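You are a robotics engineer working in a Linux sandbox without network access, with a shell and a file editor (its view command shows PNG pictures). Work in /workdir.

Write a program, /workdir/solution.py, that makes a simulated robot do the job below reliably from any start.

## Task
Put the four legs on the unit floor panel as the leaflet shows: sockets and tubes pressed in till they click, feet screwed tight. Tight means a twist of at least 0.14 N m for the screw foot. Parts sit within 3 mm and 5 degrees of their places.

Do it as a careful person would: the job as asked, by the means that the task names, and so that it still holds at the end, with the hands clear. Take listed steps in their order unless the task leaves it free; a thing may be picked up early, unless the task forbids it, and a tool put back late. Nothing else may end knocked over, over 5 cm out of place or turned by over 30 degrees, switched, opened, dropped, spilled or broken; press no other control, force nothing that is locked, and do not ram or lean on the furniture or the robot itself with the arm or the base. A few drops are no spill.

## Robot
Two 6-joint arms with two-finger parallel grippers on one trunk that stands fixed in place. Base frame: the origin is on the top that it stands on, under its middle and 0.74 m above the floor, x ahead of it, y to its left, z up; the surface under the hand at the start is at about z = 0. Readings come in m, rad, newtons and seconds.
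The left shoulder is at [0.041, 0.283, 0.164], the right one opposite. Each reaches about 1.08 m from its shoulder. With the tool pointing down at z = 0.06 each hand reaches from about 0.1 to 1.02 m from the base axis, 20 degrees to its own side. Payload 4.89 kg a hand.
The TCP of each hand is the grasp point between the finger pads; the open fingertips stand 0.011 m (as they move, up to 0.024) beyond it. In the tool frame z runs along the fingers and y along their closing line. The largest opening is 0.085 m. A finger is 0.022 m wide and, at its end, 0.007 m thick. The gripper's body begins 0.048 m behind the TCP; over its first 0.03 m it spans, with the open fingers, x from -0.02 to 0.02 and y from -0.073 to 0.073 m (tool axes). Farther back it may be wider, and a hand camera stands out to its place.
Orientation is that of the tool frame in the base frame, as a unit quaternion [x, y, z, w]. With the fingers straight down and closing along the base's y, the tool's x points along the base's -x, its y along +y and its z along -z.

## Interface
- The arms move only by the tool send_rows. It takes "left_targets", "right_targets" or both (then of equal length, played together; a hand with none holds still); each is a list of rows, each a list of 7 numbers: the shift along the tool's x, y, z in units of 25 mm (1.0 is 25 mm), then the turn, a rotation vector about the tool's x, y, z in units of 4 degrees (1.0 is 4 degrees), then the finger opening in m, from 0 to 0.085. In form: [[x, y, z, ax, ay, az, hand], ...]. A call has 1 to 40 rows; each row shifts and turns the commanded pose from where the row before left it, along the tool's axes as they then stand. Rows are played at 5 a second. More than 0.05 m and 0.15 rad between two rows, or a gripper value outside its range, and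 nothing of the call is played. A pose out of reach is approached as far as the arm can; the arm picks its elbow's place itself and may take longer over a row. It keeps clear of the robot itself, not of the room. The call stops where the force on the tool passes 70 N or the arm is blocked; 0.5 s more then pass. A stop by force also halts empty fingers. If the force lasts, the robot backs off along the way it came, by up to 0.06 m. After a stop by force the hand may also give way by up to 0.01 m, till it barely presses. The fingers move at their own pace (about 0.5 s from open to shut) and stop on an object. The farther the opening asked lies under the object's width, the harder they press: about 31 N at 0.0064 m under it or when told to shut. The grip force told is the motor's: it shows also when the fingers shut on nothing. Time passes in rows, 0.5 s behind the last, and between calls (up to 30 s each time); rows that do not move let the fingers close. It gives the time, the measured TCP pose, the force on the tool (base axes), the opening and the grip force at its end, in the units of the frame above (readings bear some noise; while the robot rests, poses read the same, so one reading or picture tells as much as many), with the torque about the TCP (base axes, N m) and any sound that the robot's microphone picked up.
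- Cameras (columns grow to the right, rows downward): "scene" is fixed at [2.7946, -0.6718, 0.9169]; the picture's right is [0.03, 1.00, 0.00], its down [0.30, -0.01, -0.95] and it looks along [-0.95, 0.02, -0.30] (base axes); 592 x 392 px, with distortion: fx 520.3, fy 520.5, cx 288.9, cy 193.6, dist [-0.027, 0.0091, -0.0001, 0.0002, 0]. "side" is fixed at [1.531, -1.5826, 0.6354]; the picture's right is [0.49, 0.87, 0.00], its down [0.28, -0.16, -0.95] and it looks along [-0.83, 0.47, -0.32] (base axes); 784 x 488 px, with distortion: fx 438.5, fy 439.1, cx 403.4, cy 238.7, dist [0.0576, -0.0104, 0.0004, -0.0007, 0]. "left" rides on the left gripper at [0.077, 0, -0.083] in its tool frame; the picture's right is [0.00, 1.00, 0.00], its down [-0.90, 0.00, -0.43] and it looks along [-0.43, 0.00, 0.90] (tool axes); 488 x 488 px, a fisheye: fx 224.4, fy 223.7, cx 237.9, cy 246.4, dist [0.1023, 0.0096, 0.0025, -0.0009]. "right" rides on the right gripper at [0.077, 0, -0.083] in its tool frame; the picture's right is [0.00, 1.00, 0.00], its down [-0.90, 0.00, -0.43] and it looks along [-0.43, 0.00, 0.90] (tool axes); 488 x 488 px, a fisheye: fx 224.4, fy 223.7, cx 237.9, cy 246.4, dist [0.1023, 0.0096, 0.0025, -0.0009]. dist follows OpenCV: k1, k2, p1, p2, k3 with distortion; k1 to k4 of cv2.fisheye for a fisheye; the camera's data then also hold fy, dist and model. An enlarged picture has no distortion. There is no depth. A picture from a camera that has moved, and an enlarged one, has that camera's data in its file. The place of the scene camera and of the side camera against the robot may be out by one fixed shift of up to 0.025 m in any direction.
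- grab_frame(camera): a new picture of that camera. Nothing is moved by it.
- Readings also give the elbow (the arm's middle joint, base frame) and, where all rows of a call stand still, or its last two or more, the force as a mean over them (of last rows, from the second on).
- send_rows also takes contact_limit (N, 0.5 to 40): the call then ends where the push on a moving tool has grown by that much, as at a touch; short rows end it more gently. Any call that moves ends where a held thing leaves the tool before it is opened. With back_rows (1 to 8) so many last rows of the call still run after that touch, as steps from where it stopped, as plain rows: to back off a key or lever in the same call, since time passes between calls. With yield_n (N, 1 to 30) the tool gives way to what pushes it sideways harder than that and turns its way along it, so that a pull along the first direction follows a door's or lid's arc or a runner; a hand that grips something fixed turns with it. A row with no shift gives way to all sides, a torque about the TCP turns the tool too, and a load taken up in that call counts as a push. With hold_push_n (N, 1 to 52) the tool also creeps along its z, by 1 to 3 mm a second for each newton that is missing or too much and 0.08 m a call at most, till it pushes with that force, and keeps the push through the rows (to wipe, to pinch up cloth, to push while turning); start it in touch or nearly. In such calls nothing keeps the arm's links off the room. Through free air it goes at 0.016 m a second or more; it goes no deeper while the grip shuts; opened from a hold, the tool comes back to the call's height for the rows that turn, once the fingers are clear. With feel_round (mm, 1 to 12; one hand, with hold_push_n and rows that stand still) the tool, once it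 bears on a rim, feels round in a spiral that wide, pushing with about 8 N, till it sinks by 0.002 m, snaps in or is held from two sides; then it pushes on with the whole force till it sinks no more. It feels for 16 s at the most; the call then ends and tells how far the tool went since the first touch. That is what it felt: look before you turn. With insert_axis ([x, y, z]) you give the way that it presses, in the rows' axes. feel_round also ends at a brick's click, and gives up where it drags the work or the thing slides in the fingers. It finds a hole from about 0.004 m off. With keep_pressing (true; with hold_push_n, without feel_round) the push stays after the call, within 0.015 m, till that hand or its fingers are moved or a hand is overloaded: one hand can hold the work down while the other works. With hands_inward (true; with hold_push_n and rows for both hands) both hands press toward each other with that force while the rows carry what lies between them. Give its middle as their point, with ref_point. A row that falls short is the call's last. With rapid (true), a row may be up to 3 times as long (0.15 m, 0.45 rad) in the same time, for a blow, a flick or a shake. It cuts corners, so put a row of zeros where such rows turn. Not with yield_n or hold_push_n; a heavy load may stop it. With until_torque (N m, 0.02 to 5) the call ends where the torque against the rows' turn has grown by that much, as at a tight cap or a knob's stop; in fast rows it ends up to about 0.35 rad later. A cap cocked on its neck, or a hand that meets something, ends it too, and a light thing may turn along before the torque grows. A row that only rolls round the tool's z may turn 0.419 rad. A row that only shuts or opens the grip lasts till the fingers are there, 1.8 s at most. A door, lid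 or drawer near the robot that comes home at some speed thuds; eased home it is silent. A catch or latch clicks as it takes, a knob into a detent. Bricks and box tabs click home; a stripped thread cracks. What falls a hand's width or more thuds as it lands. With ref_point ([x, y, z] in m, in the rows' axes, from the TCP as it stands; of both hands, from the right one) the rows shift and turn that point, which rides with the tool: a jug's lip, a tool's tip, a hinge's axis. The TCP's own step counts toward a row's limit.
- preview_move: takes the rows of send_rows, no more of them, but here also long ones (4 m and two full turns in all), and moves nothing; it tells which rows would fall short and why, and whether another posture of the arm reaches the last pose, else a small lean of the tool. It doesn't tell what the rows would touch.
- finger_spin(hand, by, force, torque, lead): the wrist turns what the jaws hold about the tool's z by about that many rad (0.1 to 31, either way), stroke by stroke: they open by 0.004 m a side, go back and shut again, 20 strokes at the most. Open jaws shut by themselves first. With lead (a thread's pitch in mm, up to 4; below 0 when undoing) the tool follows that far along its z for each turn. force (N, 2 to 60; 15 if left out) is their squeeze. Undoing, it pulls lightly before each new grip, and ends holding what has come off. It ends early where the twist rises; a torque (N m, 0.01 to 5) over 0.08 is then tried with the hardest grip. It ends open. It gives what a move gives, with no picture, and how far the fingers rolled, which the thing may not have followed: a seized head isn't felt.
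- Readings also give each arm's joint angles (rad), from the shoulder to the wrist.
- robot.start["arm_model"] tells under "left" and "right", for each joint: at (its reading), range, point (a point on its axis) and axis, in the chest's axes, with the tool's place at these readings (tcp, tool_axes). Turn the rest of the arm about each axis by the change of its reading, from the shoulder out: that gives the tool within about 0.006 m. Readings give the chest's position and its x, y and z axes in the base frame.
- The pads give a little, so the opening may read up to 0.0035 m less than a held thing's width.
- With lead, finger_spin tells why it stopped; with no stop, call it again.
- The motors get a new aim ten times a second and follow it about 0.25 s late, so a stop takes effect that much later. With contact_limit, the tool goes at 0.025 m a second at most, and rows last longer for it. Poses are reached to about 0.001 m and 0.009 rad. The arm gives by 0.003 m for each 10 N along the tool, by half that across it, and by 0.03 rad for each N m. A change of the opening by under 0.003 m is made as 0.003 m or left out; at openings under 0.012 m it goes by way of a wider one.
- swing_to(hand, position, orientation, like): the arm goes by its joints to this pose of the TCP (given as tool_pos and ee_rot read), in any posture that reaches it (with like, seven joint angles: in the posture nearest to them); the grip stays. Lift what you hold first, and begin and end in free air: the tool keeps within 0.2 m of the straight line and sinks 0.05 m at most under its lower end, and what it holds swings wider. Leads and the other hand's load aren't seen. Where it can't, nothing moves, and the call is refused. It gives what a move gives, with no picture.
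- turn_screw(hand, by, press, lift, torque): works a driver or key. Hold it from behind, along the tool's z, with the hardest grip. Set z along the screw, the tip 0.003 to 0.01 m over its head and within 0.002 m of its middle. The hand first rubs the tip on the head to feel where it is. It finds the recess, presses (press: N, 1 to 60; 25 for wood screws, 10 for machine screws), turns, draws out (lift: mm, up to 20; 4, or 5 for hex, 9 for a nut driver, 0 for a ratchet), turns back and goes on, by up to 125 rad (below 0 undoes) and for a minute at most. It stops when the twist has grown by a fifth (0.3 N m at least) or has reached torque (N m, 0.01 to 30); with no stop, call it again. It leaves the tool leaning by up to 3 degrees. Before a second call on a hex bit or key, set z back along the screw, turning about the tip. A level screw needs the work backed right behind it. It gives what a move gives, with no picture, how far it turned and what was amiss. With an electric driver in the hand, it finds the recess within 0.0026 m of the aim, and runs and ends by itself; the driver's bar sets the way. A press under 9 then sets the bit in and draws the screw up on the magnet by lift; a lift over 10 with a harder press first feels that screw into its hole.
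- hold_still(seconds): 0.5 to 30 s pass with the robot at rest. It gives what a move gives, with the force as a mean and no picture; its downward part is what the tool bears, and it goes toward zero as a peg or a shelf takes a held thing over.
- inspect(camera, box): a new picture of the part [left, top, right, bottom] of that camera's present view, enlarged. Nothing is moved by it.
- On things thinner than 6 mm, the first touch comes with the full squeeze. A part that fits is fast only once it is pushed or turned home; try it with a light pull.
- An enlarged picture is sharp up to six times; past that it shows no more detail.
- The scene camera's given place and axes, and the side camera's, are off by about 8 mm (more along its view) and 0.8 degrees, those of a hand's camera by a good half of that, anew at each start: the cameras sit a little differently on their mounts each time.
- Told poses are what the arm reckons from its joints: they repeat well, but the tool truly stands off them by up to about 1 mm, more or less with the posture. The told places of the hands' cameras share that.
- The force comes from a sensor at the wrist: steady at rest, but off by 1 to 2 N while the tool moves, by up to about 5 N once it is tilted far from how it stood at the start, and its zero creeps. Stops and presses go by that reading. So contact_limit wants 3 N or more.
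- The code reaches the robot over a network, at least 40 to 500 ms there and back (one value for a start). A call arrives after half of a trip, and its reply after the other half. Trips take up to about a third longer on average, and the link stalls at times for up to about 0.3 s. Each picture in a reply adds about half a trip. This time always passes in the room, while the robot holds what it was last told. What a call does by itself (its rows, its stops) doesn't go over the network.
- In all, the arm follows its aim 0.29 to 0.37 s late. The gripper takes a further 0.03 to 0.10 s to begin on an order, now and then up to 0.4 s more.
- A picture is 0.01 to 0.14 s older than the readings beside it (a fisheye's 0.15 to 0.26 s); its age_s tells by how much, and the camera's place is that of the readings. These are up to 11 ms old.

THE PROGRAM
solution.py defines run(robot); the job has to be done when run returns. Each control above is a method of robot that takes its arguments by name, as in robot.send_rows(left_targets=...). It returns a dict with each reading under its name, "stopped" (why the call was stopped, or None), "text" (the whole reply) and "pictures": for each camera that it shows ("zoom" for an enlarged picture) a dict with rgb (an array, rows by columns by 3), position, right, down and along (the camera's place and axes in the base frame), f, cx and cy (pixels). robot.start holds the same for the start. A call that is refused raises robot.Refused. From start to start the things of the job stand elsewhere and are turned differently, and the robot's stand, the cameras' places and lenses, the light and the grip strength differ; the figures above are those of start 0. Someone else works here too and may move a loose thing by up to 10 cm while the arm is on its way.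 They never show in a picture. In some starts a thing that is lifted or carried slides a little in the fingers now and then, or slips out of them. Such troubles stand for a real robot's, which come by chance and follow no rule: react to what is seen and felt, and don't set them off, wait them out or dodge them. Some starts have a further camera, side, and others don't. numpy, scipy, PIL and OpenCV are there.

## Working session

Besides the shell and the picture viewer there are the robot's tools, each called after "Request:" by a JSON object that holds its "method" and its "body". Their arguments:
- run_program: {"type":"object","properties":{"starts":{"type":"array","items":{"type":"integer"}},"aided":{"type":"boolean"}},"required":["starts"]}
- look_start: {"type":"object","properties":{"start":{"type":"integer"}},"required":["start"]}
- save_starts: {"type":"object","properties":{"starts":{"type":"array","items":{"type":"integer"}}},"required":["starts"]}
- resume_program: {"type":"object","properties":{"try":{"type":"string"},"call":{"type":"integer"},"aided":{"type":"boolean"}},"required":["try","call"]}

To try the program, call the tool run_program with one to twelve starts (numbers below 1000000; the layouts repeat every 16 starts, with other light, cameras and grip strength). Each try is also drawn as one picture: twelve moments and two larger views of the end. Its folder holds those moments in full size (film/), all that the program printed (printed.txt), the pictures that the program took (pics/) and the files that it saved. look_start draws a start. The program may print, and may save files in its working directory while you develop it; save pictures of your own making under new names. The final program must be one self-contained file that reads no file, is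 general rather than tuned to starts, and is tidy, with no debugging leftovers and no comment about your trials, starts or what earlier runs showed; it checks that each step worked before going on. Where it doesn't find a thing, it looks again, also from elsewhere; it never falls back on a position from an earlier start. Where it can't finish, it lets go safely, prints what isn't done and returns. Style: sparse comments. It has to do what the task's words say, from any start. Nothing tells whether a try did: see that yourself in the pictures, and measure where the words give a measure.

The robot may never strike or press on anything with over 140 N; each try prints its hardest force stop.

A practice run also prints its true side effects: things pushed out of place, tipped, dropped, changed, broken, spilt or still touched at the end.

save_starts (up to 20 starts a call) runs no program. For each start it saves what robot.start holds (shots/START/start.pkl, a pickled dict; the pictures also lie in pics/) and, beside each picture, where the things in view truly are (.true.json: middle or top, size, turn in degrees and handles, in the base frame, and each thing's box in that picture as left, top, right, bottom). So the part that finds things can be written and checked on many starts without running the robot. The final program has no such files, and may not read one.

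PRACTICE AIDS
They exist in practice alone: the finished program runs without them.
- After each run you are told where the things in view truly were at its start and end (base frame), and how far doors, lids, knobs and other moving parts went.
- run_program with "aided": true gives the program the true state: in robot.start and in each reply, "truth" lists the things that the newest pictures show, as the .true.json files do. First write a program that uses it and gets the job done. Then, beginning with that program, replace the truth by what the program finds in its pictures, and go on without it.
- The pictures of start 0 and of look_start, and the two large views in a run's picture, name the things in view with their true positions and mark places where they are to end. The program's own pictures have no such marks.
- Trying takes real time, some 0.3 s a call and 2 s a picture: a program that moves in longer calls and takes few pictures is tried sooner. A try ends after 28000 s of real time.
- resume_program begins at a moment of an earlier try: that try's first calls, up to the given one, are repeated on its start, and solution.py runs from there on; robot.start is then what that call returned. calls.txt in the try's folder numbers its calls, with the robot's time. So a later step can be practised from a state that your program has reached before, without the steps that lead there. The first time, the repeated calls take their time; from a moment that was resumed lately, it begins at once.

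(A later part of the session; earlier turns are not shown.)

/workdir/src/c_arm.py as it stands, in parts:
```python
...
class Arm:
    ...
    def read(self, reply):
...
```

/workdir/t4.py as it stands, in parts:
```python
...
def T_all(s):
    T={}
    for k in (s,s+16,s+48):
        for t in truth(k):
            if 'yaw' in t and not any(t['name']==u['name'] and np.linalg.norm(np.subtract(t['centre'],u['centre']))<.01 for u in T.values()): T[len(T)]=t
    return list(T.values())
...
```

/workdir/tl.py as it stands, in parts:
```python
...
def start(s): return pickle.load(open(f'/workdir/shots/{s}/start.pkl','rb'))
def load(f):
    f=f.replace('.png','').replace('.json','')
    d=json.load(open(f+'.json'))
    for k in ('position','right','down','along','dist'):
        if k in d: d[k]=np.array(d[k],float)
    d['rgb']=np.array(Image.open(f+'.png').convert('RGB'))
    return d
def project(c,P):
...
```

Request:
{"method": "run_program", "body": {"starts": [96,98,100,103,105,107,110,111], "aided": true}}

```text
start 96: the program ran to its end; ended at 144 s after 78 calls; force stops 0; side effects: none; picture: runs/015_start96/film.png
truly, at the start (base frame, m): unit floor panel middle [0.522, -0.13, 0.009], turned 129.0 degrees; leg socket middle [0.732, -0.463, 0.032], turned 126.0 degrees; leg tube middle [0.886, -0.353, 0.059], turned 126.0 degrees; screw foot middle [0.293, -0.011, 0.037], turned 135.0 degrees; leg socket middle [0.673, -0.382, 0.032], turned 126.0 degrees; leg tube middle [0.428, 0.124, 0.059], turned 135.0 degrees; screw foot middle [0.223, 0.06, 0.037], turned 135.0 degrees; leg socket middle [0.806, -0.41, 0.032], turned 126.0 degrees; leg tube middle [0.828, -0.271, 0.059], turned 126.0 degrees; screw foot middle [0.359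, 0.054, 0.037], turned 135.0 degrees; leg socket middle [0.748, -0.328, 0.032], turned 126.0 degrees; leg tube middle [0.357, 0.194, 0.059], turned 135.0 degrees; screw foot middle [0.288, 0.125, 0.037], turned 135.0 degrees; unit floor leaflet middle [0.298, -0.334, 0.133], turned 142.0 degrees; unit floor parts board middle [0.329, 0.095, 0.023], turned 135.0 degrees
truly, at the end (base frame, m): unit floor panel middle [0.522, -0.13, 0.009], turned 129.0 degrees; leg socket middle [0.732, -0.463, 0.032], turned 126.0 degrees; leg tube middle [0.886, -0.353, 0.059], turned 126.0 degrees; screw foot middle [0.293, -0.011, 0.037], turned 135.0 degrees; leg socket middle [0.673, -0.382, 0.032], turned 126.0 degrees; leg tube middle [0.428, 0.124, 0.059], turned 135.0 degrees; screw foot middle [0.223, 0.06, 0.037], turned 135.0 degrees; leg socket middle [0.806, -0.41, 0.032], turned 126.0 degrees; leg tube middle [0.828, -0.271, 0.059], turned 126.0 degrees; screw foot middle [0.359, 0.054, 0.037], turned 135.0 degrees; leg socket middle [0.748, -0.328, 0.032], turned 126.0 degrees; leg tube middle [0.357, 0.194, 0.059], turned 135.0 degrees; screw foot middle [0.288, 0.125, 0.037], turned 135.0 degrees; unit floor leaflet middle [0.298, -0.334, 0.133], turned 142.0 degrees; unit floor parts board middle [0.329, 0.095, 0.023], turned 135.0 degrees
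left [ 0.52 -0.13  0.19]
left [ 0.52 -0.13  0.32]
right [ 0.52 -0.13  0.19]
right [ 0.52 -0.13  0.32]

start 98: the program ran to its end; ended at 134 s after 78 calls; force stops 0; side effects: none; picture: runs/015_start98/film.png
truly, at the start (base frame, m): unit floor panel middle [0.502, -0.163, 0.009], turned 147.0 degrees; leg socket middle [0.731, -0.441, 0.032], turned 132.0 degrees; leg tube middle [0.871, -0.313, 0.059], turned 132.0 degrees; screw foot middle [0.293, -0.011, 0.037], turned 135.0 degrees; leg socket middle [0.664, -0.367, 0.032], turned 132.0 degrees; leg tube middle [0.428, 0.124, 0.059], turned 135.0 degrees; screw foot middle [0.223, 0.06, 0.037], turned 135.0 degrees; leg socket middle [0.799, -0.379, 0.032], turned 132.0 degrees; leg tube middle [0.804, -0.239, 0.059], turned 132.0 degrees; screw foot middle [0.359, 0.054, 0.037], turned 135.0 degrees; leg socket middle [0.732, -0.305, 0.032], turned 132.0 degrees; leg tube middle [0.357, 0.194, 0.059], turned 135.0 degrees; screw foot middle [0.288, 0.125, 0.037], turned 135.0 degrees; unit floor leaflet middle [0.332, -0.453, 0.133], turned 133.0 degrees; unit floor parts board middle [0.771, -0.337, 0.013], turned 132.0 degrees
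truly, at the end (base frame, m): unit floor panel middle [0.502, -0.163, 0.009], turned 147.0 degrees; leg socket middle [0.731, -0.441, 0.032], turned 132.0 degrees; leg tube middle [0.871, -0.313, 0.059], turned 132.0 degrees; screw foot middle [0.293, -0.011, 0.037], turned 135.0 degrees; leg socket middle [0.664, -0.367, 0.032], turned 132.0 degrees; leg tube middle [0.428, 0.124, 0.059], turned 135.0 degrees; screw foot middle [0.223, 0.06, 0.037], turned 135.0 degrees; leg socket middle [0.799, -0.379, 0.032], turned 132.0 degrees; leg tube middle [0.804, -0.239, 0.059], turned 132.0 degrees; screw foot middle [0.359, 0.054, 0.037], turned 135.0 degrees; leg socket middle [0.732, -0.305, 0.032], turned 132.0 degrees; leg tube middle [0.357, 0.194, 0.059], turned 135.0 degrees; screw foot middle [0.288, 0.125, 0.037], turned 135.0 degrees; unit floor leaflet middle [0.332, -0.453, 0.133], turned 133.0 degrees; unit floor parts board middle [0.329, 0.095, 0.023], turned 135.0 degrees; unit floor parts board middle [0.771, -0.337, 0.013], turned 132.0 degrees
left [ 0.5  -0.16  0.19]
left [ 0.5  -0.16  0.32]
right [ 0.5  -0.16  0.19]
right [ 0.5  -0.16  0.32]

start 100: the program ran to its end; ended at 139 s after 78 calls; force stops 0; side effects: none; picture: runs/015_start100/film.png
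truly, at the start (base frame, m): unit floor panel middle [0.55, -0.032, 0.009], turned 133.0 degrees; leg socket middle [0.74, -0.376, 0.032], turned 133.0 degrees; leg tube middle [0.878, -0.246, 0.059], turned 133.0 degrees; screw foot middle [0.286, 0.068, 0.037], turned 133.0 degrees; leg socket middle [0.671, -0.304, 0.032], turned 133.0 degrees; leg tube middle [0.425, 0.197, 0.059], turned 133.0 degrees; screw foot middle [0.218, 0.141, 0.037], turned 133.0 degrees; leg socket middle [0.807, -0.313, 0.032], turned 133.0 degrees; leg tube middle [0.809, -0.173, 0.059], turned 133.0 degrees; screw foot middle [0.353, 0.131, 0.037], turned 133.0 degrees; leg socket middle [0.738, -0.241, 0.032], turned 133.0 degrees; leg tube middle [0.357, 0.271, 0.059], turned 133.0 degrees; screw foot middle [0.285, 0.204, 0.037], turned 133.0 degrees; unit floor leaflet middle [0.297, -0.318, 0.133], turned 120.0 degrees; unit floor parts board middle [0.778, -0.271, 0.013], turned 133.0 degrees; unit floor parts board middle [0.325, 0.173, 0.023], turned 133.0 degrees
truly, at the end (base frame, m): unit floor panel middle [0.55, -0.032, 0.009], turned 133.0 degrees; leg socket middle [0.74, -0.376, 0.032], turned 133.0 degrees; leg tube middle [0.878, -0.246, 0.059], turned 133.0 degrees; screw foot middle [0.286, 0.068, 0.037], turned 133.0 degrees; leg socket middle [0.671, -0.304, 0.032], turned 133.0 degrees; leg tube middle [0.425, 0.197, 0.059], turned 133.0 degrees; screw foot middle [0.218, 0.141, 0.037], turned 133.0 degrees; leg socket middle [0.807, -0.313, 0.032], turned 133.0 degrees; leg tube middle [0.809, -0.173, 0.059], turned 133.0 degrees; screw foot middle [0.353, 0.131, 0.037], turned 133.0 degrees; leg socket middle [0.738, -0.241, 0.032], turned 133.0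 degrees; leg tube middle [0.357, 0.271, 0.059], turned 133.0 degrees; screw foot middle [0.285, 0.204, 0.037], turned 133.0 degrees; unit floor parts board middle [0.325, 0.173, 0.023], turned 133.0 degrees; unit floor leaflet middle [0.297, -0.318, 0.133], turned 120.0 degrees
left [ 0.55 -0.03  0.19]
left [ 0.55 -0.03  0.32]
right [ 0.55 -0.03  0.19]
right [ 0.55 -0.03  0.32]

start 103: the program ran to its end; ended at 142 s after 78 calls; force stops 0; side effects: none; picture: runs/015_start103/film.png
truly, at the start (base frame, m): unit floor panel middle [0.559, -0.057, 0.009], turned 139.0 degrees; leg socket middle [0.733, -0.37, 0.032], turned 138.0 degrees; leg tube middle [0.861, -0.229, 0.059], turned 138.0 degrees; screw foot middle [0.293, 0.06, 0.037], turned 135.0 degrees; leg socket middle [0.659, -0.302, 0.032], turned 138.0 degrees; leg tube middle [0.428, 0.194, 0.059], turned 135.0 degrees; screw foot middle [0.223, 0.131, 0.037], turned 135.0 degrees; leg socket middle [0.795, -0.302, 0.032], turned 138.0 degrees; leg tube middle [0.787, -0.162, 0.059], turned 138.0 degrees; screw foot middle [0.359, 0.125, 0.037], turned 135.0 degrees; leg socket middle [0.721, -0.234, 0.032], turned 138.0 degrees; leg tube middle [0.357, 0.265, 0.059], turned 135.0 degrees; screw foot middle [0.288, 0.196, 0.037], turned 135.0 degrees; unit floor parts board middle [0.763, -0.262, 0.013], turned 138.0 degrees; unit floor leaflet middle [0.289, -0.32, 0.133], turned 126.0 degrees
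truly, at the end (base frame, m): unit floor panel middle [0.559, -0.057, 0.009], turned 139.0 degrees; leg socket middle [0.733, -0.37, 0.032], turned 138.0 degrees; leg tube middle [0.861, -0.229, 0.059], turned 138.0 degrees; screw foot middle [0.293, 0.06, 0.037], turned 135.0 degrees; leg socket middle [0.659, -0.302, 0.032], turned 138.0 degrees; leg tube middle [0.428, 0.194, 0.059], turned 135.0 degrees; screw foot middle [0.223, 0.131, 0.037], turned 135.0 degrees; leg socket middle [0.795, -0.302, 0.032], turned 138.0 degrees; leg tube middle [0.787, -0.162, 0.059], turned 138.0 degrees; screw foot middle [0.359, 0.125, 0.037], turned 135.0 degrees; leg socket middle [0.721, -0.234, 0.032], turned 138.0 degrees; leg tube middle [0.357, 0.265, 0.059], turned 135.0 degrees; screw foot middle [0.288, 0.196, 0.037], turned 135.0 degrees; unit floor parts board middle [0.763, -0.262, 0.013], turned 138.0 degrees; unit floor leaflet middle [0.289, -0.32, 0.133], turned 126.0 degrees; unit floor parts board middle [0.329, 0.166, 0.023], turned 135.0 degrees
left [ 0.56 -0.06  0.19]
left [ 0.56 -0.06  0.32]
right [ 0.56 -0.06  0.19]
right [ 0.56 -0.06  0.32]

start 105: the program ran to its end; ended at 147 s after 78 calls; force stops 0; side effects: none; picture: runs/015_start105/film.png
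truly, at the start (base frame, m): unit floor panel middle [0.521, 0.14, 0.009], turned 140.0 degrees; leg socket middle [0.743, -0.184, 0.032], turned 129.0 degrees; leg tube middle [0.89, -0.064, 0.059], turned 129.0 degrees; screw foot middle [0.289, 0.279, 0.037], turned 131.0 degrees; leg socket middle [0.679, -0.107, 0.032], turned 129.0 degrees; leg tube middle [0.432, 0.405, 0.059], turned 131.0 degrees; screw foot middle [0.223, 0.355, 0.037], turned 131.0 degrees; leg socket middle [0.814, -0.126, 0.032], turned 129.0 degrees; leg tube middle [0.826, 0.014, 0.059], turned 129.0 degrees; screw foot middle [0.358, 0.34, 0.037], turned 131.0 degrees; leg socket middle [0.75, -0.049, 0.032], turned 129.0 degrees; leg tube middle [0.366, 0.48, 0.059], turned 131.0 degrees; screw foot middle [0.292, 0.415, 0.037], turned 131.0 degrees; unit floor leaflet middle [0.29, -0.118, 0.133], turned 152.0 degrees; unit floor parts board middle [0.331, 0.383, 0.023], turned 131.0 degrees; unit floor parts board middle [0.788, -0.082, 0.013], turned 129.0 degrees
truly, at the end (base frame, m): unit floor panel middle [0.521, 0.14, 0.009], turned 140.0 degrees; leg socket middle [0.743, -0.184, 0.032], turned 129.0 degrees; leg tube middle [0.89, -0.064, 0.059], turned 129.0 degrees; screw foot middle [0.289, 0.279, 0.037], turned 131.0 degrees; leg socket middle [0.679, -0.107, 0.032], turned 129.0 degrees; leg tube middle [0.432, 0.405, 0.059], turned 131.0 degrees; screw foot middle [0.223, 0.355, 0.037], turned 131.0 degrees; leg socket middle [0.814, -0.126, 0.032], turned 129.0 degrees; leg tube middle [0.826, 0.014, 0.059], turned 129.0 degrees; screw foot middle [0.358, 0.34, 0.037], turned 131.0 degrees; leg socket middle [0.75, -0.049, 0.032], turned 129.0 degrees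; leg tube middle [0.366, 0.48, 0.059], turned 131.0 degrees; screw foot middle [0.292, 0.415, 0.037], turned 131.0 degrees; unit floor leaflet middle [0.29, -0.118, 0.133], turned 152.0 degrees; unit floor parts board middle [0.331, 0.383, 0.023], turned 131.0 degrees
left [0.52 0.14 0.19]
left [0.52 0.14 0.32]
right [0.52 0.14 0.19]
right [0.52 0.14 0.32]

start 107: the program crashed; ended at 42 s after 30 calls; force stops 0; side effects: none; picture: runs/015_start107/film.png
truly, at the start (base frame, m): unit floor panel middle [0.759, -0.232, 0.009], turned 81.0 degrees; leg socket middle [0.707, -0.627, 0.032], turned 91.0 degrees; leg tube middle [0.897, -0.624, 0.059], turned 91.0 degrees; screw foot middle [0.707, 0.026, 0.037], turned 87.0 degrees; leg socket middle [0.705, -0.527, 0.032], turned 91.0 degrees; leg tube middle [0.897, 0.015, 0.059], turned 87.0 degrees; screw foot middle [0.713, 0.126, 0.037], turned 87.0 degrees; leg socket middle [0.799, -0.626, 0.032], turned 91.0 degrees; leg tube middle [0.895, -0.524, 0.059], turned 91.0 degrees; screw foot middle [0.799, 0.021, 0.037], turned 87.0 degrees; leg socket middle [0.797, -0.526, 0.032], turned 91.0 degrees; leg tube middle [0.903, 0.115, 0.059], turned 87.0 degrees; screw foot middle [0.805, 0.121, 0.037], turned 87.0 degrees; brown spares box left lid wing middle [0.461, 0.409, 0.002], turned to 0.0 degrees (shut 90.0, open 0.0); unit floor parts board middle [0.81, 0.07, 0.023], turned 87.0 degrees; brown spares box left back ear middle [0.475, 0.508, 0.002], turned to 0.0 degrees (shut 90.0, open 0.0)
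truly, at the end (base frame, m): unit floor panel middle [0.759, -0.232, 0.009], turned 81.0 degrees; leg socket middle [0.707, -0.627, 0.032], turned 91.0 degrees; leg tube middle [0.897, -0.624, 0.059], turned 91.0 degrees; screw foot middle [0.707, 0.026, 0.037], turned 87.0 degrees; leg socket middle [0.705, -0.527, 0.032], turned 91.0 degrees; leg tube middle [0.897, 0.015, 0.059], turned 87.0 degrees; screw foot middle [0.713, 0.126, 0.037], turned 87.0 degrees; leg socket middle [0.799, -0.626, 0.032], turned 91.0 degrees; leg tube middle [0.895, -0.524, 0.059], turned 91.0 degrees; screw foot middle [0.799, 0.021, 0.037], turned 87.0 degrees; leg socket middle [0.797, -0.526, 0.032], turned 91.0 degrees; leg tube middle [0.903, 0.115, 0.059], turned 87.0 degrees; screw foot middle [0.805, 0.121, 0.037], turned 87.0 degrees
truly, parts that move: brown spares box left lid wing turns from 90 (shut) to 0 (open) degrees: 0 at the start, 0 to 0 on the way, 0 at the end; brown spares box left back ear turns from 90 (shut) to 0 (open) degrees: 0 at the start, 0 to 0 on the way, 0 at the end
Traceback (most recent call last):
  File "solution.py", line 297, in run
    lf=T['unit floor leaflet'];pn=np.array(T['unit floor panel']['centre'])*FLAT
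       ~^^^^^^^^^^^^^^^^^^^^^^
KeyError: 'unit floor leaflet'

start 110: the program ran to its end; ended at 151 s after 78 calls; force stops 0; side effects: none; picture: runs/015_start110/film.png
truly, at the start (base frame, m): unit floor panel middle [0.55, -0.099, 0.009], turned 126.0 degrees; leg socket middle [0.731, -0.444, 0.032], turned 134.0 degrees; leg tube middle [0.869, -0.313, 0.059], turned 134.0 degrees; screw foot middle [0.294, -0.003, 0.037], turned 138.0 degrees; leg socket middle [0.662, -0.371, 0.032], turned 134.0 degrees; leg tube middle [0.422, 0.137, 0.059], turned 138.0 degrees; screw foot middle [0.221, 0.064, 0.037], turned 138.0 degrees; leg socket middle [0.798, -0.38, 0.032], turned 134.0 degrees; leg tube middle [0.799, -0.24, 0.059], turned 134.0 degrees; screw foot middle [0.356, 0.065, 0.037], turned 138.0 degrees; leg socket middle [0.729, -0.308, 0.032], turned 134.0 degrees; leg tube middle [0.348, 0.205, 0.059], turned 138.0 degrees; screw foot middle [0.282, 0.132, 0.037], turned 138.0 degrees; unit floor leaflet middle [0.286, -0.357, 0.133], turned 121.0 degrees; unit floor parts board middle [0.325, 0.104, 0.023], turned 138.0 degrees; unit floor parts board middle [0.769, -0.339, 0.013], turned 134.0 degrees
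truly, at the end (base frame, m): unit floor panel middle [0.55, -0.099, 0.009], turned 126.0 degrees; leg socket middle [0.731, -0.444, 0.032], turned 134.0 degrees; leg tube middle [0.869, -0.313, 0.059], turned 134.0 degrees; screw foot middle [0.294, -0.003, 0.037], turned 138.0 degrees; leg socket middle [0.662, -0.371, 0.032], turned 134.0 degrees; leg tube middle [0.422, 0.137, 0.059], turned 138.0 degrees; screw foot middle [0.221, 0.064, 0.037], turned 138.0 degrees; leg socket middle [0.798, -0.38, 0.032], turned 134.0 degrees; leg tube middle [0.799, -0.24, 0.059], turned 134.0 degrees; screw foot middle [0.356, 0.065, 0.037], turned 138.0 degrees; leg socket middle [0.729, -0.308, 0.032], turned 134.0 degrees; leg tube middle [0.348, 0.205, 0.059], turned 138.0 degrees; screw foot middle [0.282, 0.132, 0.037], turned 138.0 degrees; unit floor parts board middle [0.325, 0.104, 0.023], turned 138.0 degrees; unit floor leaflet middle [0.286, -0.357, 0.133], turned 121.0 degrees
left [ 0.55 -0.1   0.19]
left [ 0.55 -0.1   0.32]
right [ 0.55 -0.1   0.19]
right [ 0.55 -0.1   0.32]

start 111: the program crashed; ended at 41 s after 30 calls; force stops 0; side effects: none; picture: runs/015_start111/film.png
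truly, at the start (base frame, m): unit floor panel middle [0.532, 0.145, 0.009], turned 140.0 degrees; leg socket middle [0.731, -0.153, 0.032], turned 139.0 degrees; leg tube middle [0.857, -0.011, 0.059], turned 139.0 degrees; screw foot middle [0.289, 0.285, 0.037], turned 135.0 degrees; leg socket middle [0.656, -0.087, 0.032], turned 139.0 degrees; leg tube middle [0.423, 0.42, 0.059], turned 135.0 degrees; screw foot middle [0.218, 0.356, 0.037], turned 135.0 degrees; leg socket middle [0.792, -0.084, 0.032], turned 139.0 degrees; leg tube middle [0.782, 0.056, 0.059], turned 139.0 degrees; screw foot middle [0.354, 0.351, 0.037], turned 135.0 degrees; leg socket middle [0.717, -0.018, 0.032], turned 139.0 degrees; leg tube middle [0.352, 0.491, 0.059], turned 135.0 degrees; screw foot middle [0.283, 0.421, 0.037], turned 135.0 degrees; unit floor leaflet middle [0.351, -0.135, 0.133], turned 153.0 degrees
truly, at the end (base frame, m): unit floor panel middle [0.532, 0.145, 0.009], turned 140.0 degrees; leg socket middle [0.731, -0.153, 0.032], turned 139.0 degrees; leg tube middle [0.857, -0.011, 0.059], turned 139.0 degrees; screw foot middle [0.289, 0.285, 0.037], turned 135.0 degrees; leg socket middle [0.656, -0.087, 0.032], turned 139.0 degrees; leg tube middle [0.423, 0.42, 0.059], turned 135.0 degrees; screw foot middle [0.218, 0.356, 0.037], turned 135.0 degrees; leg socket middle [0.792, -0.084, 0.032], turned 139.0 degrees; leg tube middle [0.782, 0.056, 0.059], turned 139.0 degrees; screw foot middle [0.354, 0.351, 0.037], turned 135.0 degrees; leg socket middle [0.717, -0.018, 0.032], turned 139.0 degrees; leg tube middle [0.352, 0.491, 0.059], turned 135.0 degrees; screw foot middle [0.283, 0.421, 0.037], turned 135.0 degrees
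Traceback (most recent call last):
  File "solution.py", line 297, in run
    lf=T['unit floor leaflet'];pn=np.array(T['unit floor panel']['centre'])*FLAT
       ~^^^^^^^^^^^^^^^^^^^^^^
KeyError: 'unit floor leaflet'
```

```bash
cd /workdir; cat > lay.py <<'E'
import json,glob,re,numpy as np
from t4 import T_all
import pickle,os
def layouts():
    if os.path.exists('/workdir/lay.pkl'): return pickle.load(open('/workdir/lay.pkl','rb'))
    L={s:T_all(s) for s in range(16)}
    for f in glob.glob('/workdir/runs/01[345]_*/pics/*.true.json'):
        s=int(re.search(r'start(\d+)',f).group(1))%16
        for t in json.load(open(f))['things']:
            if 'yaw' in t and not any(t['name']==u['name'] and np.linalg.norm(np.subtract(t['centre'],u['centre']))<.02 for u in L[s]): L[s].append(t)
    pickle.dump(L,open('/workdir/lay.pkl','wb'));return L
E
python3 - <<'E'
from lay import *
from tl import *
L=layouts();print({s:len(v) for s,v in L.items()})
print(open(sorted(glob.glob('runs/015_start96/pics/0*_left.json'))[3]).read()[:700])
for s in range(32):
    row=[]
    c=start(s)['pictures']['left'];c={k:(np.array(v) if isinstance(v,list) else v) for k,v in c.items()}
    T=L[s%16];im=cv2.GaussianBlur(c['rgb'].astype(float),(0,0),1.2)
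    pn=[t for t in T if 'panel' in t['name']][0];ft=[t for t in T if 'foot' in t['name']];tb=[t for t in T if 'tube' in t['name'] and t['centre'][1]>0]
    def at(P):
        u,v=project(c,P)
        if not(5<v<255 and np.hypot(u-238,v-246)<265 and 0<u<487): return None
        return im[int(v),int(u)].astype(int).tolist()
    a=np.radians(pn['yaw']);u=np.array([np.cos(a),np.sin(a),0]);n=np.array([np.sin(a),-np.cos(a),0]);pc=np.array(pn['centre'])
    def first(Ps):
        for P in Ps:
            v=at(P)
            if v: return v
    if s%2==0 or s==7: print(s,'panel',first([pc+0.09*u,pc+.08*u+.05*n]),'bench',first([pc+0.2*u+0.175*n,pc+.55*u]),'foot',first([np.array(t['centre'])+[0,0,.024] for t in ft[::-1]]),'tube',first([np.array(t['centre']) for t in tb]),'finger',im[400,130].astype(int).tolist(),'floor',first([pc+.3*u+.5*n]))
E
```

```text
{0: 16, 1: 16, 2: 16, 3: 16, 4: 16, 5: 16, 6: 16, 7: 16, 8: 15, 9: 16, 10: 15, 11: 15, 12: 15, 13: 14, 14: 16, 15: 16}
{"position": [0.4407, 0.2501, 0.5461], "right": [0.9277, 0.3735, -0.0012], "down": [0.2008, -0.4958, 0.8449], "along": [0.3149, -0.784, -0.5349], "f": 224.4, "cx": 237.9, "cy": 246.4, "fy": 223.7, "dist": [0.1023, 0.0096, 0.0025, -0.0009], "model": "fisheye", "age_s": 0.245}
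0 panel [193, 172, 157] bench [154, 118, 80] foot [53, 46, 42] tube [75, 64, 58] finger [35, 29, 25] floor None
2 panel [207, 210, 211] bench [129, 120, 101] foot [51, 51, 52] tube [78, 80, 83] finger [45, 39, 34] floor [102, 88, 69]
4 panel [195, 184, 175] bench [150, 121, 87] foot [45, 42, 42] tube [62, 55, 50] finger [66, 47, 28] floor None
6 panel [168, 157, 146] bench [144, 113, 66] foot [33, 30, 28] tube [41, 35, 32] finger [61, 38, 16] floor [91, 74, 58]
7 panel [243, 229, 208] bench [199, 165, 110] foot None tube [91, 87, 85] finger [54, 41, 27] floor [137, 110, 80]
8 panel [182, 167, 157] bench [141, 111, 78] foot [41, 37, 35] tube [37, 33, 34] finger [34, 30, 28] floor None
10 panel [188, 175, 163] bench [139, 107, 69] foot [38, 34, 33] tube [45, 39, 31] finger [15, 13, 10] floor None
12 panel [181, 178, 170] bench [161, 137, 85] foot [45, 44, 44] tube [51, 48, 44] finger [27, 26, 24] floor None
14 panel [207, 195, 177] bench [161, 138, 109] foot [54, 49, 45] tube [86, 76, 66] finger [36, 32, 26] floor None
16 panel [206, 193, 177] bench [162, 133, 89] foot [49, 46, 44] tube [83, 75, 71] finger [87, 63, 38] floor [94, 74, 53]
18 panel [240, 210, 193] bench [54, 45, 41] foot [62, 52, 48] tube [70, 62, 60] finger [49, 41, 37] floor [102, 69, 42]
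20 panel [228, 214, 197] bench [162, 133, 87] foot None tube [82, 79, 81] finger [32, 28, 23] floor [82, 62, 41]
22 panel [184, 166, 149] bench [169, 128, 70] foot [53, 47, 43] tube [80, 65, 54] finger [11, 9, 7] floor [103, 75, 49]
24 panel [188, 177, 174] bench [143, 116, 86] foot [45, 41, 41] tube [56, 48, 41] finger [28, 25, 24] floor None
26 panel [200, 190, 170] bench [150, 121, 78] foot [37, 35, 33] tube [67, 61, 56] finger [26, 24, 20] floor None
28 panel [182, 165, 157] bench [161, 123, 75] foot [39, 34, 33] tube [57, 49, 45] finger [16, 12, 11] floor None
30 panel [198, 199, 195] bench [138, 122, 101] foot [41, 42, 42] tube [67, 63, 59] finger [36, 35, 32] floor None
```

```bash
cd /workdir && ls && wc -l src/* && cat src/a_geometry.py
```

```text
e1.py
e2.py
e3.py
e4.py
e5.py
e6.py
e7.py
e8.py
kin.py
lay.pkl
lay.py
mont.py
pics
runs
shots
solution.py
src
start0
t1.py
t2.py
t3.py
t4.py
t5.py
t6.py
t7.py
tl.py
v
xlib.py
  130 src/a_geometry.py
  105 src/c_arm.py
   46 src/d_route.py
  281 total
"""Fits the four legs (socket, tube, screw foot) to the unit floor panel.

A tool pose is [x, y, z, yaw, pitch, roll]; with all angles zero the fingers point down and
the hand's camera is on the robot's side of them.
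"""
import itertools
from dataclasses import dataclass

import cv2
import numpy as np
from scipy import ndimage
from scipy.spatial.distance import cdist
from scipy.spatial.transform import Rotation

UP = np.array([0.0, 0.0, 1.0])
FLAT = np.array([1.0, 1.0, 0.0])


def unit(v):
    return v / (np.linalg.norm(v, axis=-1, keepdims=True) + 1e-12)


def dot(a, b):
    return np.sum(a * b, axis=-1)


def heading(angle):
    return np.stack([np.cos(angle), np.sin(angle), np.zeros_like(angle)], -1)


def turned(vectors, angle):
    return Rotation.from_rotvec(angle * UP).apply(vectors)


def wrapped(angle):
    return (angle + np.pi) % (2 * np.pi) - np.pi


def tool_axes(pose):
    return Rotation.from_euler("ZYX", np.asarray(pose)[..., 3:] * [1, -1, 1]).as_matrix() * [-1, 1, -1]


def shifted(pose, by):
    return pose + np.r_[by, 0, 0, 0]


def balls(points, radius):
    return np.c_[np.reshape(points, (-1, 3)), np.full(np.size(points) // 3, radius)]


# ---------------------------------------------------------------- the arms' shape

MIRROR = {"right": np.array([1.0, 1.0, 1.0]), "left": np.array([1.0, -1.0, 1.0])}
SHOULDER = np.array([0.06, -0.42, 0.164])
UPPER_ARM, FOREARM, WRIST_ASIDE, WRIST_AHEAD, HAND = 0.425, 0.392, 0.134, 0.1, 0.242
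JOINTS_FROM = np.array([-2.8, -1.5, 0.2, -1.0, 0.3, -2.95])
JOINTS_TO = np.array([2.8, 1.7, 2.7, 4.6, 2.8, 2.95])
MAST = balls(np.linspace([0.01, 0, 0.0], [-0.16, 0, 0.77], 40), 0.03)
WIDE_OPEN = 0.085


def joint_angles(hand, poses):
    """Elbow-up joint angles of tool poses; NaN where the arm doesn't reach."""
    poses = np.atleast_2d(poses)
    axes = tool_axes(poses)
    x, z = axes[:, :, 0] * MIRROR[hand], axes[:, :, 2] * MIRROR[hand]
    wrist = poses[:, :3] * MIRROR[hand] - HAND * z - SHOULDER
    radius = np.hypot(wrist[:, 0], wrist[:, 1])
    with np.errstate(invalid="ignore", divide="ignore"):
        pan = wrapped(np.arctan2(wrist[:, 1], wrist[:, 0]) - np.arcsin(WRIST_ASIDE / radius))
        ahead, aside = heading(pan), heading(pan + np.pi / 2)
        link = unit(np.cross(z, aside))
        out, high = dot(wrist - WRIST_AHEAD * link, ahead), dot(wrist - WRIST_AHEAD * link, UP)
        elbow = np.arccos((out**2 + high**2 - UPPER_ARM**2 - FOREARM**2) / (2 * UPPER_ARM * FOREARM))
        lift = np.arctan2(out, high) - np.arctan2(FOREARM * np.sin(elbow), UPPER_ARM + FOREARM * np.cos(elbow))
        bend = lift + elbow - np.arctan2(-link[:, 2], dot(link, ahead))
        spin = np.arctan2(-dot(x, np.cross(z, link)), -dot(x, link))
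        q = np.stack([pan, lift, elbow, bend, np.arccos(dot(z, aside)), spin], 1)
    q[~np.all((q > JOINTS_FROM) & (q < JOINTS_TO), 1) | (radius < WRIST_ASIDE + 0.015)] = np.nan
    return q


def skeleton(hand, q):
    """The links (two ends and a radius each), the TCP and the tool's axes at joint angles."""
    q = np.atleast_2d(q)
    aside = heading(q[:, 0] + np.pi / 2)

    def way(angle):
        return np.sin(angle)[:, None] * heading(q[:, 0]) + np.cos(angle)[:, None] * UP

    shoulder = SHOULDER + 0 * aside
    elbow = shoulder + UPPER_ARM * way(q[:, 1])
    end = elbow + FOREARM * way(q[:, 1] + q[:, 2])
    link = way(q[:, 1] + q[:, 2] - q[:, 3] + np.pi / 2)
    wrist = end + WRIST_ASIDE * aside + WRIST_AHEAD * link
    z = np.cross(aside, link) * np.sin(q[:, 4:5]) + aside * np.cos(q[:, 4:5])
    x = -link * np.cos(q[:, 5:]) - np.cross(z, link) * np.sin(q[:, 5:])
    links = [(shoulder + 0.04 * aside, shoulder + 0.16 * aside, 0.06, 5),
             (shoulder + 0.138 * aside, elbow + 0.138 * aside, 0.052, 16),
             (elbow + 0.01 * aside, elbow + 0.147 * aside, 0.058, 5),
             (elbow, end, 0.04, 14),
             (end - 0.013 * aside, end + WRIST_ASIDE * aside, 0.042, 6),
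             (wrist - 0.11 * link, wrist, 0.042, 5),
             (wrist - 0.02 * z, wrist + 0.135 * z, 0.043, 7)]
    m = MIRROR[hand]
    return ([(a * m, b * m, r, n) for a, b, r, n in links], (wrist + HAND * z) * m,
            np.stack([x * m, np.cross(z * m, x * m), z * m], -1))


def gripper_balls(opening):
    """Fingers, linkage and camera in the tool's frame."""
    pad, tip = opening / 2 + 0.005, 0.017 - 0.002 * (opening / 0.04) ** 2.3
    side = np.vstack([balls([[x, pad, z] for x in (-0.006, 0.006) for z in np.linspace(tip, tip - 0.03, 5)], 0.006),
                      balls([[x, pad + 0.008, tip - 0.042] for x in (-0.007, 0.007)], 0.012),
                      balls([[0, 0.7 * pad + 0.022, -0.055], [0, 0.4 * pad + 0.035, -0.08], [0, 0.02, -0.068]], 0.02)])
    return np.vstack([side, side * [1, -1, 1, 1], [[0.08, 0, -0.098, 0.026], [0.05, 0, -0.12, 0.025]]])


def arm_balls(hand, q, carried):
    """The arm and what rides on its tool as balls: one array of [x, y, z, radius] for each q."""
    links, tcp, axes = skeleton(hand, q)
    centres = [np.linspace(a, b, n, axis=1) for a, b, _, n in links]
    centres.append(tcp[:, None] + np.einsum("nij,kj->nki", axes, carried[:, :3]))
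    radii = np.concatenate([np.full(n, r) for _, _, r, n in links] + [carried[:, 3]])
    return np.dstack([np.concatenate(centres, 1), np.tile(radii, (len(tcp), 1))])


def gaps(bodies, obstacles):
    """The narrowest gap between each body and the obstacles."""
    return np.array([(cdist(b[:, :3], obstacles[:, :3]) - obstacles[:, 3] - b[:, 3:]).min() for b in bodies])
```

```bash
cd /workdir && cat src/c_arm.py src/d_route.py e8.py
```

```text
# ---------------------------------------------------------------- moving an arm

class Trouble(Exception):
    """A step didn't go as planned."""


def pose_of(position, axes):
    return np.r_[position, Rotation.from_matrix(axes * [-1, 1, -1]).as_euler("ZYX") * [1, -1, 1]]


def steps(tcp, axes):
    """Shifts and turns from each pose to the next, in the tool's axes."""
    shift = np.einsum("nji,nj->ni", axes[:-1], np.diff(tcp, axis=0))
    return shift, Rotation.from_matrix(axes[:-1].transpose(0, 2, 1) @ axes[1:]).as_rotvec()


def sampled(hand, curve, stride):
    """Joint angles along curve(t), t from 0 to 1, one for each row of a call."""
    rough = curve(np.linspace(0, 1, 13)[:, None])
    if np.isnan(rough).any():
        return rough
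    shift, turn = steps(*skeleton(hand, rough)[1:])
    rows = 12 * max(np.linalg.norm(shift, axis=1).max() / stride, np.linalg.norm(turn, axis=1).max() / 0.12)
    return curve(np.linspace(0, 1, int(rows) + 2)[:, None])


def arc(hand, start, goal, stride=0.035):
    return sampled(hand, lambda t: start + t * (goal - start), stride)


def line(hand, start, goal, stride=0.025):
    change = goal - start
    pan, *_, spin = np.nan_to_num(np.diff(joint_angles(hand, [start, goal]), axis=0)[0])
    yaw = (pan - spin) * MIRROR[hand][1]
    change[3] = yaw + wrapped(change[3] - yaw)
    return sampled(hand, lambda t: joint_angles(hand, start + t * change), stride)


class Arm:
    def __init__(self, robot, hand):
        self.robot, self.hand = robot, hand
        self.opening = WIDE_OPEN
        self.read(robot.start)

    def read(self, reply):
        self.position = np.array(reply[self.hand + "_tool_pos"])
        self.axes = Rotation.from_quat(reply[self.hand + "_ee_rot"]).as_matrix()
        self.pose = pose_of(self.position, self.axes)
        self.joints = np.delete(reply[self.hand + "_joint angles"], 2)
        self.width = reply[self.hand + "_gripper_width"]
        self.force = np.array(reply[self.hand + "_force"])
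        self.torque = np.array(reply[self.hand + "_ft_torque"])
        self.text, self.stopped = reply["text"], reply["stopped"]

    def send(self, rows, **options):
        rows = [[*map(float, row), self.opening] for row in rows]
        self.read(self.robot.send_rows(**{self.hand + "_targets": rows}, **options))
        if (self.stopped and not options) or any(word in self.text for word in ("out of reach", "leant on", "left the tool")):
            raise Trouble(f"the {self.hand} arm didn't get there: {self.stopped or self.text.splitlines()[-1]}")

    def rows(self, path):
        _, tcp, axes = skeleton(self.hand, path[1:])
        shift, turn = steps(np.vstack([self.position, tcp]), np.concatenate([[self.axes], axes]))
        return np.c_[shift / 0.025, np.degrees(turn) / 4]

    def follow(self, path, **options):
        if np.isnan(path).any():
            raise Trouble(f"out of the {self.hand} arm's reach")
        rows = self.rows(path)
        for first in range(0, len(rows), 40):
            self.send(rows[first:first + 40], **options)
            if self.stopped:
                break

    def move(self, goal, stride=0.025, **options):
        self.follow(line(self.hand, self.pose, goal, stride), **options)

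    def wait(self, rows=1, **options):
        self.send(np.zeros((rows, 6)), **options)

    def stand_up(self):
        """Lifts the hand and draws the upper arm back, elbow up, without turning the shoulder."""
        pan, lift, elbow, _, _, spin = self.joints
        if np.abs(joint_angles(self.hand, self.pose) - self.joints).max() < 0.1:
            lift = min(lift, -0.2)
            self.move(shifted(self.pose, max(0.4 - self.position[2], 0) * UP))
            self.follow(arc(self.hand, self.joints, np.array([pan, lift, 1.2 - lift, 1.2, np.pi / 2, spin])))
            return
        for lift, elbow in (-0.7, 0.9), (-0.7, 1.6):
            goal = np.array([pan, lift, elbow, lift + elbow, np.pi / 2, spin])
            for q in np.linspace(self.joints, goal, 4)[1:]:
                _, tcp, axes = skeleton(self.hand, q)
                self.read(self.robot.swing_to(hand=self.hand, position=tcp[0].tolist(), like=np.insert(q, 2, 0).tolist(),
                                              orientation=Rotation.from_matrix(axes[0]).as_quat().tolist()))


def aimed(hand, wrist, target):
    """Joint angles that keep the wrist where it is and point the fingers at the target."""
    way = unit(target - wrist)
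    yaw, pitch = np.arctan2(way[1], way[0]), np.arccos(-way[2])
    tcp = wrist + HAND * way
    q = joint_angles(hand, [[*tcp, yaw, pitch, 0], [*tcp, yaw + np.pi, -pitch, 0]])
    return q[np.argmin(np.nan_to_num(np.abs(q[:, 5]), nan=9))]


# ---------------------------------------------------------------- finding a free way

def clearance(hand, q, carried, obstacles):
    """The narrowest gap to the obstacles and the bench at each q; -1 where out of reach."""
    q = np.atleast_2d(q)
    out = np.full(len(q), -1.0)
    reached = ~np.isnan(q[:, 0])
    if reached.any():
        bodies = arm_balls(hand, q[reached], carried)
        out[reached] = np.minimum(gaps(bodies, obstacles), (bodies[..., 2] - bodies[..., 3]).min(1))
    return out


def raised(hand, pose, height):
    """The pose lifted to a height, and drawn in as far as the reach asks."""
    inward = unit((SHOULDER * MIRROR[hand] - pose[:3]) * FLAT)
    poses = np.array([shifted(pose, max(height - pose[2], 0) * UP + by * inward) for by in np.arange(0, 0.3, 0.02)])
    return poses[np.argmax(~np.isnan(joint_angles(hand, poses)[:, 0]))]


def route(hand, start, goal, carried, obstacles, loaded=False):
    """The lowest free way between two poses, as a list of joint paths, or None."""
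    stride = 0.02 if loaded else 0.035
    ends = clearance(hand, joint_angles(hand, [start, goal]), carried, obstacles)
    margin = min(0.02, ends.min() - 0.003)

    def ways():
        yield [line(hand, start, goal, stride)]
        for height in max(start[2], goal[2]) + np.array([0, 0.02, 0.04, 0.07, 0.11, 0.16, 0.22, 0.3]):
            a, b = raised(hand, start, height), raised(hand, goal, height)
            qa, qb = joint_angles(hand, [a, b])
            up, down = line(hand, start, a, stride), line(hand, b, goal, stride)
            yield [up, line(hand, a, b, stride), down]
            yield [up, arc(hand, qa, qb, stride), down]
        folded = [np.array([q[0], -0.6, 1.8, 1.2, np.pi / 2, q[5]]) for q in (qa, qb)]
        yield [up] + [arc(hand, p, q, stride) for p, q in itertools.pairwise([qa, *folded, qb])] + [down]

    if ends.min() < -0.5:
        return None
    for legs in ways():
        path = np.vstack(legs)
        if np.abs(np.diff(path, axis=0)).max() < 0.6 and clearance(hand, path, carried, obstacles).min() > margin:
            return [leg for leg in legs if np.ptp(leg, axis=0).max() > 1e-4]
    return None
def standballs(c,a):
    u,n=heading(a),heading(a-np.pi/2)
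    return balls([np.array([c[0],c[1],0])+u*s+n*(0.0965-0.1345*h)+0.265*h*UP for s in np.linspace(-.21,.21,22) for h in np.linspace(0,1,10)]+[np.array([c[0],c[1],0])+u*s+n*(-0.0965+0.0585*h)+0.265*h*UP for s in(-.14,.14) for h in np.linspace(0,1,10)],0.005)
def run(robot):
    arms=[Arm(robot,h) for h in('left','right')];T={}
    for a in arms: a.stand_up()
    for a in arms:
        home=a.joints.copy();wrist=a.position-HAND*a.axes[:,2]
        m=MIRROR[a.hand]
        for P in([0.15,-0.3,0],[0.15,0.15,0],[0.6,0.15,0],[0.65,-0.35,0]):
            q=aimed(a.hand,wrist,np.array(P)*m)
            if np.isnan(q).any(): print('skip',P);continue
            a.follow(arc(a.hand,a.joints,q));a.wait()
            for t in robot.grab_frame(camera=a.hand)['truth']: T[t['name']]=t
        a.follow(arc(a.hand,a.joints,home))
    lf=T['unit floor leaflet'];pn=np.array(T['unit floor panel']['centre'])*FLAT
    fixed=np.vstack([MAST,standballs(lf['centre'],np.radians(lf['yaw']))])
    G=gripper_balls(WIDE_OPEN)
    for a,b in(arms,arms[::-1]):
        def go(a,b,pose):
            obs=np.vstack([fixed,arm_balls(b.hand,b.joints,G)[0]])
            if clearance(a.hand,joint_angles(a.hand,pose),G,obs)[0]<0.012: return False
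            legs=route(a.hand,a.pose,pose,G,obs)
            if legs is None: return False
            for l in legs: a.follow(l)
            return True
        for p in([0.33,-0.68,0.45],[0.22,-0.24,0.55])[b.hand=='right':]:
            if go(b,a,np.r_[p*MIRROR[b.hand],0,0,0]):break
        else: print('no park')
        for zs,spins in(((0.19,0.24,0.3,0.36,0.42),(-2.4,-0.8,0.8,2.4)),((0.32,0.38,0.45),(1.6,0,-1.6))):
            for z,back in itertools.product(zs,(0,0.05,0.1)):
                p=pn+z*UP+back*unit((SHOULDER*MIRROR[a.hand]-pn)*FLAT)
                q=joint_angles(a.hand,np.r_[p,0,0,0])[0]
                if not np.isnan(q[0]) and go(a,b,np.r_[p,(q[0]-spins[0])*MIRROR[a.hand][1],0,0]): break
            else: print('no station',a.hand);continue
            print(a.hand,np.round(p,2))
            q=a.joints.copy()
            for s in spins:
                q[5]=s;a.follow(arc(a.hand,a.joints,q));a.wait();robot.grab_frame(camera=a.hand)
```

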